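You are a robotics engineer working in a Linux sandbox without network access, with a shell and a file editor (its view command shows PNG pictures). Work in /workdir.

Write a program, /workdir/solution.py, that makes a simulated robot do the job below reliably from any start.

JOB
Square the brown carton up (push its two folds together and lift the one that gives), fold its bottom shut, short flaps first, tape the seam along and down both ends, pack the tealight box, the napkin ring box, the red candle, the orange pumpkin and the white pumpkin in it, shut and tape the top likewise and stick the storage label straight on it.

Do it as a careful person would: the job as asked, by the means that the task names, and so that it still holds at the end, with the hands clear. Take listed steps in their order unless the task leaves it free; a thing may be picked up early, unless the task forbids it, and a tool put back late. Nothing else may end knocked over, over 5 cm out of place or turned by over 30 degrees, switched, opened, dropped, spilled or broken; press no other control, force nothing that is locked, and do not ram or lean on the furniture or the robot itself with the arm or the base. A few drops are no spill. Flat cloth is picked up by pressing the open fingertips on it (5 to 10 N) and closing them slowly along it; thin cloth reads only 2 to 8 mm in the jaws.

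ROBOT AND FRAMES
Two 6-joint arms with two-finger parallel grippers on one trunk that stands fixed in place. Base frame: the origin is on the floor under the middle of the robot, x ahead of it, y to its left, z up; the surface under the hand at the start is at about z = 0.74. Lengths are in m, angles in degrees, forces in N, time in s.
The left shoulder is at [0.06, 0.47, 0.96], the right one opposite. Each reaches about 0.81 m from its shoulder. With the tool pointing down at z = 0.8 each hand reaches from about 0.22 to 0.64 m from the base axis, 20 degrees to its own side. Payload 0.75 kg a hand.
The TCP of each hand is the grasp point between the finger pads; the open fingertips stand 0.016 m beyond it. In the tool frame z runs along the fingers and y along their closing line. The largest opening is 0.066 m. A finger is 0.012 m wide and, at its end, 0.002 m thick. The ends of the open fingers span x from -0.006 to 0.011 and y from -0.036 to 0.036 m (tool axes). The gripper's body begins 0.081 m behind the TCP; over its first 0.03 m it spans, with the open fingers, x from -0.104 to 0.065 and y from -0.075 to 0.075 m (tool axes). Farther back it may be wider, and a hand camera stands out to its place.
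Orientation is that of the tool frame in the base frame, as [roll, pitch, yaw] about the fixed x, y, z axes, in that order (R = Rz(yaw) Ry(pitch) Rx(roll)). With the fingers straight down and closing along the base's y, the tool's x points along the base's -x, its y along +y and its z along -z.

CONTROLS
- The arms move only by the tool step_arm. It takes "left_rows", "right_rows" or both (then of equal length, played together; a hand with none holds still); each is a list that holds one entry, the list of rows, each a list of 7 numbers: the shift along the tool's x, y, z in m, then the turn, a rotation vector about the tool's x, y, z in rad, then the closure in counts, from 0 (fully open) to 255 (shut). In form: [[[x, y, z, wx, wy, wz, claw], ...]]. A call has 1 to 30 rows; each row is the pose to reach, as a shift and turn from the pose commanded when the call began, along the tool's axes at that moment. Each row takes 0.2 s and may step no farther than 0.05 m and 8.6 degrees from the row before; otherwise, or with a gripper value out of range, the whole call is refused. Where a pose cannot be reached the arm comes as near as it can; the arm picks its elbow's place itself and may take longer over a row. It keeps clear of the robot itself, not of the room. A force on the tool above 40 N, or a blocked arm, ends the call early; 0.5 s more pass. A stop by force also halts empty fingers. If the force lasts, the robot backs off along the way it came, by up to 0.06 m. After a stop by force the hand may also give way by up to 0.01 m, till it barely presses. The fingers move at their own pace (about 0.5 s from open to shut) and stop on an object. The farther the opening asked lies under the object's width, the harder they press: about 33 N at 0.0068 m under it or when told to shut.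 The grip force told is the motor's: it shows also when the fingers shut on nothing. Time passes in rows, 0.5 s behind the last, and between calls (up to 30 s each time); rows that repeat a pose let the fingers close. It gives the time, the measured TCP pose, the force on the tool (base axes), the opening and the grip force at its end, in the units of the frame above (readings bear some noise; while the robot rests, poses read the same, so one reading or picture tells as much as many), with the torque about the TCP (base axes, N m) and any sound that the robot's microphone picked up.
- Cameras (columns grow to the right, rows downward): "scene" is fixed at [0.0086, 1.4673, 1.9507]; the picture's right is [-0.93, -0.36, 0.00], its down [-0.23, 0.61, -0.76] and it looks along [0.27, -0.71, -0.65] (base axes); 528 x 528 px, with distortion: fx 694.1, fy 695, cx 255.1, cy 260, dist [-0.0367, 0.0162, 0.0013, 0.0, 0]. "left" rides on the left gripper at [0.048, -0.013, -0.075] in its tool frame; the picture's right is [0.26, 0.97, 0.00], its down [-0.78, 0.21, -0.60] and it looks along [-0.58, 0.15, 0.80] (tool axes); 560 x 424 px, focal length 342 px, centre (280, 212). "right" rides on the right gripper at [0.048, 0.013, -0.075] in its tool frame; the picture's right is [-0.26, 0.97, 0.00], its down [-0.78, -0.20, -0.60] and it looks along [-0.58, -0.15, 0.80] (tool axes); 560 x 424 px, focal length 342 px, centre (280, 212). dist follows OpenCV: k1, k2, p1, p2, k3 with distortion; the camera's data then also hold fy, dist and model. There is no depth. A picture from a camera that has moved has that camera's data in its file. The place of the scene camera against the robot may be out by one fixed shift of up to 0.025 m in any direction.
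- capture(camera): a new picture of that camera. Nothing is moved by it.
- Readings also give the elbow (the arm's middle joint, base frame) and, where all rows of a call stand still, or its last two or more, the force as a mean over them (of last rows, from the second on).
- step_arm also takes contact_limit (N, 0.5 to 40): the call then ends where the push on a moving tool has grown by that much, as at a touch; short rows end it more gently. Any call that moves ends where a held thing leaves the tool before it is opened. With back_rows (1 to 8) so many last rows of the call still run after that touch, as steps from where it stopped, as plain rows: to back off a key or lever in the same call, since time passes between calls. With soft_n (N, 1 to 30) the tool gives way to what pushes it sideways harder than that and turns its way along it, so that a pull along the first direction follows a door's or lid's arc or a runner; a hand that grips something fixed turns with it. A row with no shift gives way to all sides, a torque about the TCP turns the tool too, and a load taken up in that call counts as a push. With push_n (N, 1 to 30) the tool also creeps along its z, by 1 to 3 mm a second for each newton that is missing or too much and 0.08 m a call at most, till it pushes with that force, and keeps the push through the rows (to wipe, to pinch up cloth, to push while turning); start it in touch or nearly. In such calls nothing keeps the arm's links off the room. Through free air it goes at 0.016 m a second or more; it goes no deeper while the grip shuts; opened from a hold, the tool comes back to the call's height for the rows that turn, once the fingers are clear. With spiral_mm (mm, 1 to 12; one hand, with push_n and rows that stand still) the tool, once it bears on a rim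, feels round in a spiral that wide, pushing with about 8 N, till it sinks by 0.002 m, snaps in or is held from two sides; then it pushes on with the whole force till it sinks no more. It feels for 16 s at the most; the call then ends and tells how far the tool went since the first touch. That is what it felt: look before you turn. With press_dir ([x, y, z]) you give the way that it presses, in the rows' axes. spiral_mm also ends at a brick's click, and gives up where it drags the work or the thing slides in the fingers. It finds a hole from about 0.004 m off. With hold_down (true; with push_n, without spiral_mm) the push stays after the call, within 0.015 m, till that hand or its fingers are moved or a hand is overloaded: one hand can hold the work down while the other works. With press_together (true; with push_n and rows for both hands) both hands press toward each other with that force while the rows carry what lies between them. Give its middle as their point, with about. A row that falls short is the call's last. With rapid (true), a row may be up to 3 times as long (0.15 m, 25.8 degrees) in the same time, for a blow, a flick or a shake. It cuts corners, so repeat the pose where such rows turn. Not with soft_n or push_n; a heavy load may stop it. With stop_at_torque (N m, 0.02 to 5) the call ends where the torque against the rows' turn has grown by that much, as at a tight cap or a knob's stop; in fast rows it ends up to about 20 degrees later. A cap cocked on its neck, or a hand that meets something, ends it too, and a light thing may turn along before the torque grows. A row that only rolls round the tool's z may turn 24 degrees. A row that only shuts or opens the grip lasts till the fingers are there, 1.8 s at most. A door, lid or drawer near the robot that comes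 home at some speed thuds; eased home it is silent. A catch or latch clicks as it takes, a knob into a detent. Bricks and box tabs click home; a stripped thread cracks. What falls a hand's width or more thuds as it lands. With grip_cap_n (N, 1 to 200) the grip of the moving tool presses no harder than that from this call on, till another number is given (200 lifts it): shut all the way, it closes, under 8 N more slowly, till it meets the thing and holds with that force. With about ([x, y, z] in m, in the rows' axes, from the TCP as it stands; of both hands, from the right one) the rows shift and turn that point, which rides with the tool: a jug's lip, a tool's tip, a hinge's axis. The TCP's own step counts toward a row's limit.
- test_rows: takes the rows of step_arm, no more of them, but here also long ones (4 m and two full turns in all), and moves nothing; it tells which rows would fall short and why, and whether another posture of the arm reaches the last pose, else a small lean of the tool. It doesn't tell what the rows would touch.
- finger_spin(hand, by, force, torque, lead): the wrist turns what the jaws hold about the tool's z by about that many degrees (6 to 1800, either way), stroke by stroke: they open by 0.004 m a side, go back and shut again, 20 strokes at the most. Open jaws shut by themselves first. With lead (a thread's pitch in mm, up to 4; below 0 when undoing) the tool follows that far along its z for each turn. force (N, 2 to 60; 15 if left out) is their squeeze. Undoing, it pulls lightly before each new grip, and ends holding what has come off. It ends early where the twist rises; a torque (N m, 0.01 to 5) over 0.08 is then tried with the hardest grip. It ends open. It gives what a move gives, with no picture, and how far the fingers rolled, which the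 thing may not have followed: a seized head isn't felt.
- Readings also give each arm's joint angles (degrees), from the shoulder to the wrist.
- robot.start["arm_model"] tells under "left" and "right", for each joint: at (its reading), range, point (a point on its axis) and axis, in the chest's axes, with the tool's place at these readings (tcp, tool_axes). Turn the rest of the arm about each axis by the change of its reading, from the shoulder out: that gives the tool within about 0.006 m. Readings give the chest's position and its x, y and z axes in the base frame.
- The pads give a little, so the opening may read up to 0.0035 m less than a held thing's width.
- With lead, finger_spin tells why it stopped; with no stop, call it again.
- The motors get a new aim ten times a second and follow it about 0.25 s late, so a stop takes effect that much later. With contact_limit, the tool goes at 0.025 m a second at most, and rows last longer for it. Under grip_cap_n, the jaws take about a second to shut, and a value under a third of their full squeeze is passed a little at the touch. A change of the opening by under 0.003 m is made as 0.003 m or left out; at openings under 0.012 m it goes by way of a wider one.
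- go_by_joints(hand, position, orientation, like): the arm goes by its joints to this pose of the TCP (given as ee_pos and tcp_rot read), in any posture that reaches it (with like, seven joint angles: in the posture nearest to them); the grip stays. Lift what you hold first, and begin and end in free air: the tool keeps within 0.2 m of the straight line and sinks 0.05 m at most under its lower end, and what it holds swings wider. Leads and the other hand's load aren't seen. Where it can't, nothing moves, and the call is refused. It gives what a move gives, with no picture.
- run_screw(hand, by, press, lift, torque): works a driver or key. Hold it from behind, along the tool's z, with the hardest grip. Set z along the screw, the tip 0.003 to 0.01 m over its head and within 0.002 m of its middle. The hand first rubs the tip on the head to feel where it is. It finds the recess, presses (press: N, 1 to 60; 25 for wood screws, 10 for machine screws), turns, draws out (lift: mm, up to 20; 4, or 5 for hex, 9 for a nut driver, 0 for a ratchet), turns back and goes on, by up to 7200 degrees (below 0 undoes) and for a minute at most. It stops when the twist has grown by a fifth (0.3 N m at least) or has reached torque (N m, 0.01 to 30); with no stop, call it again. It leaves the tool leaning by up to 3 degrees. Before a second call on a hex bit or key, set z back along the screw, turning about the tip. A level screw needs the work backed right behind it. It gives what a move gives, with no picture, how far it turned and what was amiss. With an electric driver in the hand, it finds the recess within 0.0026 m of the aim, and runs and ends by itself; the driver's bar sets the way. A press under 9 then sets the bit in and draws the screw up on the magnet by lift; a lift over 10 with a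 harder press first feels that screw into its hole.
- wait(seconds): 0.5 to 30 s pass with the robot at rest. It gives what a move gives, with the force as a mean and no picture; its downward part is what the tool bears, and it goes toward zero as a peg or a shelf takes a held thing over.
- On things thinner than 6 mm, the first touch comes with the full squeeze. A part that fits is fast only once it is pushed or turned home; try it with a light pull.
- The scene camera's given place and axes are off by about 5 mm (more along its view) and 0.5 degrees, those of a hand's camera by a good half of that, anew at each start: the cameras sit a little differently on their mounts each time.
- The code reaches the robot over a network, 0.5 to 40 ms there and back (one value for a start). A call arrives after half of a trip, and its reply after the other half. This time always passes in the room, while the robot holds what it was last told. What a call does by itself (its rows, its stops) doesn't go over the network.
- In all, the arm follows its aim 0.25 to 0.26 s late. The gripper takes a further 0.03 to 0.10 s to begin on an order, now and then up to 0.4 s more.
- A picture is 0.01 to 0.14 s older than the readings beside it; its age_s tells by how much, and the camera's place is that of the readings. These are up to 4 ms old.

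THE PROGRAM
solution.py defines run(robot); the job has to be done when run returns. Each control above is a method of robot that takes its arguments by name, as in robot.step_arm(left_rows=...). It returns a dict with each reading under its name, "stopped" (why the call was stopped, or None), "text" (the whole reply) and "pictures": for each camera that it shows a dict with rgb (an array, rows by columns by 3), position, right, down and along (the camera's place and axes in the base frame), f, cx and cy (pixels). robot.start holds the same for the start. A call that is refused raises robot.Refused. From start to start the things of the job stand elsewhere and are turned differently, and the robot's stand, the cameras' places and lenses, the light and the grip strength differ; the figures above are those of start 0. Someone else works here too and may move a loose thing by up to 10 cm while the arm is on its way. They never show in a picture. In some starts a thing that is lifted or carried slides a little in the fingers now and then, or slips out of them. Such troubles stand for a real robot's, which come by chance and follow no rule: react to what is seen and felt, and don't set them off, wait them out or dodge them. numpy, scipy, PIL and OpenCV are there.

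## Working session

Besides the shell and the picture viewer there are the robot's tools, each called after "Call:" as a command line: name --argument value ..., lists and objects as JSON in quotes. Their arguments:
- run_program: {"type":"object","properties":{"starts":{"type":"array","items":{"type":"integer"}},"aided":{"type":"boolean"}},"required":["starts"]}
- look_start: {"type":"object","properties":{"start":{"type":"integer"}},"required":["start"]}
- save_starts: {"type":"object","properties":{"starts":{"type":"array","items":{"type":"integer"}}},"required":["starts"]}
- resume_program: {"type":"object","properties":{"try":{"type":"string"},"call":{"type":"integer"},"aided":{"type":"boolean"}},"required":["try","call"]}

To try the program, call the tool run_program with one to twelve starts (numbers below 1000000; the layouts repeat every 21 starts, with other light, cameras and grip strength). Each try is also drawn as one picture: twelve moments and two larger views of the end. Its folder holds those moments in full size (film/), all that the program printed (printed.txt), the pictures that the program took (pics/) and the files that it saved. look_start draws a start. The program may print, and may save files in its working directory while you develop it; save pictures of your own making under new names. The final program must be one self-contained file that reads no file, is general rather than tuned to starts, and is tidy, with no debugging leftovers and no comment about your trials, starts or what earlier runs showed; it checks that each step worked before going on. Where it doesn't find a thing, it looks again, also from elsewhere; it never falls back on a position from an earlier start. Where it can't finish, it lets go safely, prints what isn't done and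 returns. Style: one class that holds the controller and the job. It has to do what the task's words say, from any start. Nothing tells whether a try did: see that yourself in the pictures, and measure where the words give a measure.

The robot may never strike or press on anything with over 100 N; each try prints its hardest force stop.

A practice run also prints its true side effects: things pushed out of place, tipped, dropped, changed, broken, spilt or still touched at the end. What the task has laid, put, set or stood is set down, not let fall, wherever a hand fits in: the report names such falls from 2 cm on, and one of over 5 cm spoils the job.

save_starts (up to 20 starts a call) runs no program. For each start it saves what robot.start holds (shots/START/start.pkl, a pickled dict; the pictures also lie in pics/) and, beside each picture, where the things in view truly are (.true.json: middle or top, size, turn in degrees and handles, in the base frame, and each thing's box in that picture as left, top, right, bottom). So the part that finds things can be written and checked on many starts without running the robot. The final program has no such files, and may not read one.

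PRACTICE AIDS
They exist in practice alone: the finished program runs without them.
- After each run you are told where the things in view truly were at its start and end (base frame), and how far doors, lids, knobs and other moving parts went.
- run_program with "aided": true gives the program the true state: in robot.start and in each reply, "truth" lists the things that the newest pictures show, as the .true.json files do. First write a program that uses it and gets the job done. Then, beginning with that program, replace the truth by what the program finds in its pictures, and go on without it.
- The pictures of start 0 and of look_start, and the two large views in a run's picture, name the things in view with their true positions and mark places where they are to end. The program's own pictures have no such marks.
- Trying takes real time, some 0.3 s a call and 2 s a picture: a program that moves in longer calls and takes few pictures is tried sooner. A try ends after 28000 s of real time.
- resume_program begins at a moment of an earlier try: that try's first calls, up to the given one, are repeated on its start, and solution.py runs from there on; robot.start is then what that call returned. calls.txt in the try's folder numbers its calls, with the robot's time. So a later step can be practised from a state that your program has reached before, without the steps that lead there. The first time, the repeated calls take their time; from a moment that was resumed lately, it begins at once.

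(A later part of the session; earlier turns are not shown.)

```bash
cd /workdir && wc -l src/*.py && cat src/50_tape.py
```

```text
   247 src/00_head.py
   468 src/10_ctrl.py
   186 src/15_plan.py
   121 src/20_calib.py
   202 src/30_see.py
    91 src/35_things.py
   449 src/40_carton.py
   410 src/50_tape.py
   176 src/60_pack.py
   113 src/70_label.py
   100 src/90_job.py
  2563 total

    # ---------------------------------------------------------------- taping

    @staticmethod
    def gun_lift(place, grip, last, swivel, first):
        """Tool poses that take the gun off the table, rolled on edge first so that its weight cannot twist it in the pads."""
        edge = pose([ROLLER[0], -0.04, -0.029])
        rolled = [place @ edge @ pose(rotation=turn(Z, yaw) @ turn(X, roll)) @ inverse(edge) @ grip
                  for yaw, roll in np.linspace((0, first), (swivel, last), 4)]
        return [*rolled, pose(0.16 * Z) @ rolled[-1]]

    def at_roller(self, y, z, lean=0, pitch=0):
        """Pose of the right hand from which the gun hangs with its roller at a place in the plane of the seam."""
        rotation = turn(Y, pitch) @ turn(X, -lean) @ np.column_stack([-Z, -Y, -X])
        return self.carton.frame @ at_tip([0, y, z], rotation, ROLLER) @ inverse(self.arms["right"].grip)

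    def hang_gun(self, grip):
        """Note how the gun sits in the right hand."""
        arm = self.arms["right"]
        arm.grip, arm.load, arm.point = grip, (GUN_MASS, apply(grip, GUN_MIDDLE)), apply(grip, ROLLER)

    def fetch_gun(self):
        """Take the gun by its handle, with the fingers slid right up to the roll, where its weight twists it least."""
        arm = self.arms["right"]

        def lift(*turns):
            return self.gun_lift(place, GUN_GRIP, *turns)[1:]

        def take(last, swivel, first):
            grip = self.things[GUN] @ pose(rotation=turn(X, first)) @ GUN_GRIP
            short, beyond = (pose(far * self.things[GUN][:3, 0]) @ grip for far in (-0.011, 0.007))
            return [short @ pose(-0.07 * Z), short, beyond, *self.gun_lift(self.things[GUN], GUN_GRIP, last, swivel, first)[1:]]

        arm.claw, arm.point = OPEN, TIP * Z
        plan = self.come_to("right", GUN, lambda: self.begin("right", take, GUN_TURNS, self.room(GUN)))
        self.move(0.06, exact=True, right=plan.path[1])
        self.claw(3, 200, right=closure(0.027))
        self.move(0.03, right=plan.path[2])
        place = self.things[GUN]
        if self.gun_place is None:
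            self.gun_place = place
        self.grasp("right", GUN, 200)
        self.gun_out = True
        self.weak_grip |= self.reply["right_finger_force"] < WEAK_GRIP
        self.hang_gun(inverse(GUN_GRIP))
        turns = [turns for turns in GUN_TURNS if turns[2] == plan.option[2]]
        self.move(0.06, 30, right=self.plan("right", lift, turns, self.room("table"), arm.width, onward=True).path)
        self.report_gun()

    def return_gun(self):
        """Lay the gun where it was first taken from."""
        arm = self.arms["right"]

        def lay(*turns):
            down = self.gun_lift(pose(0.001 * Z) @ self.gun_place, inverse(arm.grip), *turns)[::-1]
            back = pose(-0.008 * self.gun_place[:3, 0]) @ down[-1]
            return [*down, back, back @ pose(-0.07 * Z)]

        path = self.begin("right", lay, GUN_TURNS, self.room("table"), arm.width).path
        self.move(0.08, exact=True, right=blend(*path[:2], 0.9))
        self.report_gun()
        self.move(0.04, 30, right=path[1:-2])
        self.release("right", 0.03)
        self.move(0.05, right=path[-2])
        arm.claw = OPEN
        self.move(right=path[-1])
        self.tidy_gun()

    def tidy_gun(self):
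        """See to it that the gun lies in its place, right side up."""
        for _ in range(8):
            self.locate("right" if self.things[GUN][1, 3] < 0.15 else "left", GUN)
            far, turned = gap(self.things[GUN] @ pose(GUN_MIDDLE), self.gun_place @ pose(GUN_MIDDLE))
            self.say("gun back", far, turned, self.things[GUN][2, :3].round(1))
            if far < 0.02 and turned < 12:
                self.gun_out = False
                return
            self.arms["right"].claw, self.arms["right"].point = OPEN, TIP * Z
            if not (self.things[GUN][2, 2] < -0.7 and self.flip_gun() or self.steer_gun()):
                self.drag_gun()
        raise Unfinished("the tape gun is not back in its place")

    def gun_slides(self, yaws):
        """The free ways along the table that bring the stray gun nearest to its place, each as a list of motions."""
        gun, solids = self.things[GUN], self.room(GUN, "table")
        body, hub = surface(thing_solids(GUN, gun)), pose(apply(gun, GUN_HUB))
        near = min(clearance(body, solids), 0.012) - 0.002

        def left_over(motion):
            handle, roll = apply(motion @ gun, [0 * X, GUN_HUB])
            return (np.linalg.norm([handle, roll] - apply(self.gun_place, [0 * X, GUN_HUB]), axis=1) @ [0.7, 1]
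                    - 0.4 * clearance(handle[None], solids, 0.1) + 10 * max(0, self.table_edge + 0.07 - roll[0]))

        def way(shift, yaw, shares):
            return [pose(share * shift) @ hub @ pose(rotation=turn(Z, share * yaw)) @ inverse(hub) for share in shares]

        shifts = [(apply(self.gun_place, GUN_HUB) - hub[:3, 3]) * [1, 1, 0],
                  *[far * turn(Z, bearing) @ X for far in (0.04, 0.1, 0.18) for bearing in range(0, 360, 20)]]
        choices = sorted(itertools.product(shifts, yaws), key=lambda choice: left_over(*way(*choice, [1])))
        ways = (way(*choice, np.linspace(0, 1, 11)) for choice in choices)
        return list(itertools.islice((way for way in ways if all(clearance(apply(step, body), solids) > near for step in way)), 30))

    def pinch_gun(self, path_of, options):
        """Pinch the stray gun's handle from above, if there is room for that and for one of some paths on; gives the path."""
        def pinch(jaws, pitch, *option):
            gun = self.things[GUN]
            across = unit(np.cross(gun[:3, 0], Z))
            grip = at_tip(apply(gun, 0.01 * X), turn(across, pitch) @ aim(-Z, jaws * across), PINCH)
            path = path_of(grip, *option)
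            return [grip @ pose(-0.07 * Z), *path, path[-1] @ pose(-0.07 * Z)]

        grips = list(itertools.product((1, -1), (0, 25, -25, 45, -45)))
        choices = "right", pinch, [(*grip, *option) for option in options for grip in grips], self.room(GUN), 0.05
        found = self.best(*choices)
        if found is None or found.room < 0.007:
            return None
        path = self.come_to("right", GUN, lambda: self.begin(*choices)).path
        self.claw(right=closure(0.05))
        self.move(0.05, exact=True, right=path[1])
        self.grasp("right", GUN, 18, 0.036)
        return path[2:]

    def steer_gun(self):
        """Slide the stray gun toward its place by its handle, and tip it over there if it stands on edge; tell whether there was room."""
        def steer(grip, way):
            gun = way[-1] @ self.things[GUN]
            foot = pose([*apply(gun, np.subtract(GUN_HUB, 0.024 * Z))[:2], TABLE])
            tilts = [foot @ pose(rotation=turn(np.cross(gun[:3, 2], Z), tilt)) @ inverse(foot) @ way[-1] for tilt in (25, 50)]
            return [motion @ grip for motion in way + tilts * int(abs(gun[2, 2]) < 0.5)]

        path = self.pinch_gun(steer, [(way,) for way in self.gun_slides(range(-200, 201, 5))])
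        if path:
            self.move(0.07, 35, right=[*path[:-1], path[-2]])
            self.release("right", 0.05)
            self.move(right=path[-1])
        return bool(path)

    def drag_gun(self):
        """Press on the stray gun's roll with the hand that reaches it, and drag it toward its place."""
        gun, solids, ways = self.things[GUN], self.room(GUN, "table"), self.gun_slides([0])
        hub, flat = apply(gun, GUN_HUB), abs(gun[2, 2]) > 0.7
        hub[2] = hub[2] + 0.024 if flat else apply(gun, ROLL)[:, 2].max()

        def drag(hand, motion, lean, jaws):
            across = unit(np.cross(SHOULDER[hand] - hub, Z))
            start = at_tip(hub, turn(across, -lean) @ aim(-Z, turn(Z, jaws) @ across))
            return [pose(0.05 * Z) @ start, start, motion @ start, pose(0.05 * Z) @ motion @ start]

        stances = [*itertools.product((10, 30, 50), (0, 180)), *itertools.product([0], (45, -45, 90, -90, 135, -135))]
        options = {hand: [(hand, way[-1], *stance) for way in ways for stance in stances] for hand in HANDS}
        solids.append(block(gun, [-0.047, -0.01, -0.014], [0.04, 0.01, 0.014]))
        hand = "right" if self.can("right", drag, options["right"], solids) else "left"
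        self.rest(OTHER[hand])
        self.arms[hand].claw, self.arms[hand].point = closure(0.05 if flat else 0.02), TIP * Z
        path = self.begin(hand, drag, options[hand], solids).path
        self.move(0.04, **{hand: path[1]})
        pull = 4 * unit((path[2] - path[1])[:3, 3] + 0.01 * Z) - 8 * Z
        for stage, push in ((1, -8 * Z), (1, pull), (2, pull), (2, pull), (2, 0 * Z), (3, 0 * Z)):
            self.move(0.05, pushes={hand: push}, **{hand: [path[stage]] * 2})
        self.things[GUN] = path[2] @ inverse(path[1]) @ gun
        self.rest("left")

    def flip_gun(self):
        """Lift the overturned gun so that it dangles, turn it round, set its head down and draw it flat; tell whether there was room."""
        def lay(place, jaws, length):
            return [place @ at_tip([0.29 - (length + 0.05) * np.sin(angle), 0, max(length * np.cos(angle) - 0.029, 0.002)],
                                   turn(Y, 25 * angle - 45) @ aim(-Z, jaws * Y), PINCH) for angle in np.linspace(0, 1.5, 8)]

        def flip(grip, place, sense):
            ahead = unit(self.things[GUN][:3, 0] * [1, 1, 0])
            up = [pose(0.25 * (1 - np.cos(angle)) * ahead + 0.275 * np.sin(angle) * Z) @ grip for angle in (0, 0.45, 0.9, 1.4)]
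            down = lay(place, np.sign(grip[:3, 1] @ np.cross(ahead, Z)), 0.285)
            swing = rotvec(down[0][:3, :3] @ grip[:3, :3].T)
            swing -= (sense * swing[2] < 0) * 2 * np.pi * unit(swing)
            over = [at_tip(apply(up[-1], PINCH) * (1 - share) + apply(down[0], PINCH) * share + 0.02 * Z,
                           turn(swing, np.degrees(share)) @ grip[:3, :3], PINCH) for share in np.linspace(0, 1, 6)]
            return [*up, *over, down[0], *lay(place, np.sign(down[0][:3, 1] @ place[:3, 1]), 0.25)]

        places = [self.gun_place @ pose(rotation=turn(Z, yaw)) for yaw in (0, -35, -70, 35)]
        path = self.pinch_gun(flip, [(place, sense) for place in places for sense in (1, -1) if clearance(
            surface(thing_solids(GUN, place @ pose(0.06 * X))), self.room(GUN, "table")) > 0.025])
        if path:
            place = max(places, key=lambda place: abs(path[-1][:3, 1] @ place[:3, 1]))
            self.move(0.08, pushes={"right": 9.81 * GUN_MASS * Z}, right=path[:3])
            self.move(0.08, 35, right=path[3:10])
            self.feel(-Z, 0.07, "right")
            length = apply(self.tool("right"), PINCH)[2] - TABLE + 0.003
            self.move(0.07, pushes={"right": 0 * Z}, right=lay(place, np.sign(path[-1][:3, 1] @ place[:3, 1]), length))
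            self.release("right", 0.05)
            self.things[GUN] = place
            self.move(right=path[-1])
        return bool(path)

    def measure_gun(self):
        """Show the gun to the left camera, to learn just how it hangs in the right hand; tell whether it hangs well."""
        self.rest("right")
        tool, grip = self.tool("right"), self.arms["right"].grip
        views = [self.view_of("left", apply(tool @ grip, 0.1 * X), bearing, 15, 0.33) for bearing in (-25, 15)]
        fits = []
        for twist in (0, 12, -12, 24, 36, 48, 60):
            fits.append(self.fit_thing(GUN, views, tool @ pose(rotation=turn(Y, -twist)) @ grip, (0.006, 0.002, 0.005, 0.03, 0.07, 0.02)))
            frame, quality = max(fits, key=lambda fit: fit[1])
            if quality > GOOD_FIT:
                break
        self.report_gun(frame, quality, views)
        if quality > 0.15:
            self.hang_gun(inverse(self.tool("right")) @ frame)
        return quality > 0.25 and np.less(gap(frame @ GUN_GRIP, tool), (0.015, 10)).all()

    def ready_gun(self):
        """Have the gun hang well in the right hand, putting it down and taking it anew if it does not."""
        for _ in range(3):
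            if not self.arms["right"].holds:
                self.fetch_gun()
            if self.measure_gun():
                return
            self.return_gun()
        raise Unfinished("the tape gun does not hang as it should")

    def see_seam(self):
        """Look at the carton with the left camera; its long flaps spring up till they are taped."""
        self.see_carton(("left", "left"), skew=0.5, flaps=(5, 1, 5, 1) if self.bare[3:-3].any() else 0)

    def tape_seam(self):
        """Lay the tape up one end, along the seam and down the other end, while the left hand holds the flaps shut.

        At the ends the gun lies as flat as there is room for, since a press across it would pry it from the pads.
        """
        self.arrange("taping")
        self.ready_gun()
        self.see_seam()
        box = self.carton.frame
        over, beside = TOP + ROLLER_RADIUS + 0.01, END + ROLLER_RADIUS
        lowest = [0.016] if self.weak_grip and self.packed and not self.passes else [0.018, 0.006]

        def up(flattest):
            leans = -np.minimum(np.interp(box[2, 3] + END_SPOTS - TABLE, [0.072, 0.095], [64, 76]), flattest)
            return [self.at_roller(-beside - 0.04, 0.06, leans[0]), self.at_roller(-beside - 0.012, END_SPOTS[0], leans[0]),
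                    *[self.at_roller(-beside, z, lean) for z, lean in zip(END_SPOTS, leans)],
                    self.at_roller(-beside - 0.012, over, leans[-1]), self.at_roller(-beside, over)]

        def roll(low, rise, pitch):
            return [*first, self.at_roller(0, over - 0.01), self.at_roller(SEAM[1], over), self.at_roller(beside + 0.015, over, 25),
                    self.at_roller(beside + 0.012, TOP, low + rise, pitch),
                    self.at_roller(beside, 0.043, low + 0.8 * rise, pitch), *[self.at_roller(beside, z, low, pitch) for z in lowest]]

        def bear(x, y, bearing, lean):
            return [box @ at_tip([x, y, TOP + z], turn(Z, bearing) @ turn(Y, lean) @ aim(-Z, -Y)) for z in (0.072 if x == 0 else 0.03, 0.005)]

        def straddle(bearing, lean):
            return [*bear(0, 0.06, 90, lean), bear(0.06, 0.05, bearing, 55)[0]]

        def hold(path):
            self.move(exact=True, left=path[0])
            self.move(0.03, left=path[1])
            self.press(left=-10 * Z)
            self.st("hold")
            if abs(self.tip("left")[2] - box[2, 3] - TOP - 0.004) > 0.008:
                raise Unfinished("the flaps do not close under the left hand")

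        solids = self.room("carton", "table")
        leans = [(low, rise, pitch) for low, rise, pitch in itertools.product((90, 85, 80, 75, 70, 65, 60, 52, 44), (15, 0), (0, 15))
                 if low + rise <= (90 if self.weak_grip else 80)]
        first = self.plan("right", up, [(76,), (65,), (55,), (45,), (35,), (0,)], solids, 0.022).path
        path = self.begin("right", roll, leans, solids, 0.022).path
        self.arms["left"].claw, self.arms["left"].point = OPEN, TIP * Z
        astride = self.begin("left", straddle, list(itertools.product((30, 45, 60), (40, 30, 50)))).path
        self.check_carton("left")
        hold(astride)
        if self.bare[:4].any():
            self.move(0.06, exact=True, right=path[1])
            self.tape_end(path[2:5], box[:3, 1], 5)
        self.move(0.05, 30, right=path[5:7])
        self.lay_tape(SEAM[0], -0.01)
        swept = sum([self.arm_solids("right", q) for q in self.follow("right", self.arms["right"].goal, path[7:])[::3]], [])
        self.move(0.06, pushes={"left": 0 * Z}, left=self.shifted("left", 0.025 * Z))
        self.arms["left"].claw = closure(0.03)
        hold(self.plan("left", bear, list(itertools.product([0.06], (0.05, 0.08), (45, 30, 15, 60), (50, 60))), swept, 0.03, onward=True).path)
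        self.lay_tape(-0.01, SEAM[1])
        self.move(0.05, pushes={"right": 0 * Z}, right=[path[8]] * 2)
        if self.bare[-4:].any():
            self.move(0.05, 30, right=path[9:11])
            self.tape_end(path[11:13], -box[:3, 1], 3.5)
            self.tape_end(path[13:], -box[:3, 1], 2.5)
            clear = [self.shifted("right", far * box[:3, 1]) for far in (0, 0.004, 0.008, 0.012)]
            self.move(0.04, right=[tool for tool in clear if self.postures("right", tool, 0.01)])
        self.move(0.06, pushes={"left": 0 * Z}, left=self.shifted("left", 0.05 * Z))
        self.arms["left"].claw, self.carton.upper[:], self.taped = OPEN, 90, True
        self.st("off", "")
        self.draw_in_gun()
        self.report_gun()

    def tape_shade(self, view, spot, facing):
        """How much yellower than the card beside it a spot of the seam shows in a view; not a number where it does not show."""
        box, shades = self.carton.frame, []
        for across in ((-0.015, -0.008, 0.008, 0.015), (-0.05, -0.038, 0.038, 0.05)):
            points = apply(box, [spot + x * X + far * np.cross(X, facing) for x in across for far in (-0.003, 0, 0.003)])
            pixels = project(view, points)[0].T[::-1]
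            shown = ndimage.map_coordinates(view.clear, pixels, order=0) & (unit(view.frame[:3, 3] - points) @ box[:3, :3] @ facing > 0.3)
            green, blue = (ndimage.map_coordinates(view.rgb[..., k] + 6.0, pixels[:, shown], order=1) for k in (1, 2))
            shades.append(np.median(np.log(green / blue)) if shown.sum() > 3 else np.nan)
        return shades[0] - shades[1]

    def bare_spots(self):
        """Look along the seam and at both ends; tell for each spot of the tape's way whether it is bare."""
        views = self.see_carton(skew=0.5, flaps=(3, 0, 3, 0))
        for bearings in ((0, 55), (30, 30)):
            for hand, bearing in zip(HANDS, bearings):
                views.append(self.view_of(hand, apply(self.carton.frame, [0, -SIDE[hand] * END, 0.04]), bearing, 42, 0.27))
            shades = np.array([[self.tape_shade(view, *spot) for spot in TAPE_SPOTS] for view in views])
            for row in shades: self.say("tape", " ".join("  ." if np.isnan(x) else "%3d" % (100 * x) for x in row))
            faces = np.split(np.nan_to_num(shades).max(0), (3, -3))
            covered = np.concatenate([face > max(0.15, 0.4 * face.max()) for face in faces])
            if covered.all():
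                break
        return ~covered

    def check_tape(self):
        """See that the flaps stay shut and that the tape runs along the seam and down both ends."""
        self.bare, self.taped, self.passes = self.bare_spots(), False, self.passes + 1
        self.weak_grip |= self.bare[-1]
        if self.carton.upper.min() < 76 or self.bare[1:-1].any() or (self.bare.any() and self.passes < 3):
            raise Unfinished("the tape does not cover the seam and both ends")
        self.bare[:], self.passes = True, 0

    def draw_in_gun(self):
        """Tuck the gun in with wrist and elbow, where there is room for that, so that the sagging shoulder can raise it."""
        arm = self.arms["right"]
        if not self.stalls("right", arm.goal):
            return
        self.rest("left")
        bearing, reach, _, *wrist = np.degrees(arm.goal)

        def tucked(bearing, reach, bend):
            return np.radians([bearing, reach, bend, 85, -102, np.clip(reach + bend - 258, -168, -120)])

        def easiest(free, reach):
            choices = []
            for bend in range(20, 90, 3):
                q = tucked(free, reach, bend)
                if choices and self.margin("right", q, self.room(), arm.width) < 0.022:
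                    break
                strain = max(weight_torques("right", q, arm.load)[1], MOST_LIFT - 0.3 + 0.1 * (bend == 20))
                choices.append((strain + (abs(free - bearing) + 3 * bend) / 1000, free, bend))
            return min(choices)

        free = min(easiest(free, reach + 2) for free in np.linspace(bearing - 30, -10, 9))[1]
        self.swing(right=[np.radians([bearing, reach, 20, *wrist]), tucked(bearing - 30, reach, 20), tucked(free, reach, 20)])
        reach = np.degrees(arm.read[1])
        bend = easiest(free, reach)[2]
        self.say("tuck", bearing, reach, free, bend, easiest(free, reach)[0])
        self.swing(right=[*[tucked(free, reach - rise, bend + rise) for rise in range(8)], tucked(free, 15, bend + 45)])

    def tape_end(self, stations, inward, hardest):
        """Press the tape onto an end wall spot by spot, harder and harder till it is heard to take or the jaws give."""
        arm = self.arms["right"]
        for tool in stations:
            self.heard, width = "", arm.width
            self.move(0.04, 30, right=pose(-self.roller_miss(0.03)[2] * Z) @ tool)
            for force in np.arange(2.0, hardest + 0.1, 0.5):
                if "rip" in self.heard or arm.width > width + 0.001:
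                    break
                self.press(right=force * inward)
                self.report_gun(tag=force)
            self.press(right=0 * inward)

    def roller_miss(self, most):
        """How far the roller is from where it is meant to be, in the carton's axes."""
        miss = (self.tip("right") - apply(self.goal("right"), self.arms["right"].point)) @ self.carton.frame[:3, :3]
        if np.linalg.norm(miss) > most:
            raise Unfinished("the roller runs off its way")
        return miss

    def set_roller(self, y):
        """Set the roller lightly on the seam; the touch teaches just how low it hangs in the hand."""
        arm = self.arms["right"]
        if arm.push.any():
            self.move(0.05, pushes={"right": 0 * Z}, right=[self.shifted("right", 0.008 * Z)] * 2)
        self.move(0.05, exact=True, right=self.at_roller(y, TOP + ROLLER_RADIUS + 0.01))
        self.move(0.02, pushes={"right": -3.7 * Z}, right=[self.at_roller(y, TOP + ROLLER_RADIUS)] * 3)
        self.report_gun(tag="set")
        tool = self.tool("right")
        self.hang_gun(inverse(tool) @ pose(-(0.001 + self.roller_miss(0.02)[2]) * Z) @ tool @ arm.grip)

    def lay_tape(self, start, end):
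        """Roll the tape on along a stretch of the seam, and again harder unless it was heard coming off the roll all the way."""
        for harder in (1, 1.25):
            self.heard = ""
            if harder > 1 or not self.arms["right"].push.any():
                self.set_roller(start)
            if self.roll_along(start, end, harder * TOP_PRESS) < 0.045 or not self.bare[3:-3].any():
                return
        raise Unfinished("no tape comes off the roll")

    def roll_along(self, start, end, press):
        """Roll along the seam, pulling as hard as the roller drags; gives the longest stretch without a sound of tape."""
        rips, pull = [start], 0.5
        for y in [*np.arange(start, end, 0.006), *[end] * 3]:
            self.move(0.04, pushes={"right": self.carton.frame[:3, :3] @ [0, pull, -press]},
                      right=[self.at_roller(y, TOP + ROLLER_RADIUS)] * 2)
            if abs(y) > 0.1: self.report_gun(tag=round(pull, 1))
            ahead = self.roller_miss(0.025)[1]
            pull = np.clip(pull - 100 * ahead, 0, 2)
            if "rip" in self.heard:
                rips.append(y + ahead)
            self.heard = ""
            if y + ahead > end - 0.0015 or rips[-1] > SEAM[1] - 0.015:
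                break
        self.say("rips", (np.sort(rips) * 1e3).round())
        return np.diff([*rips, end]).max()
```

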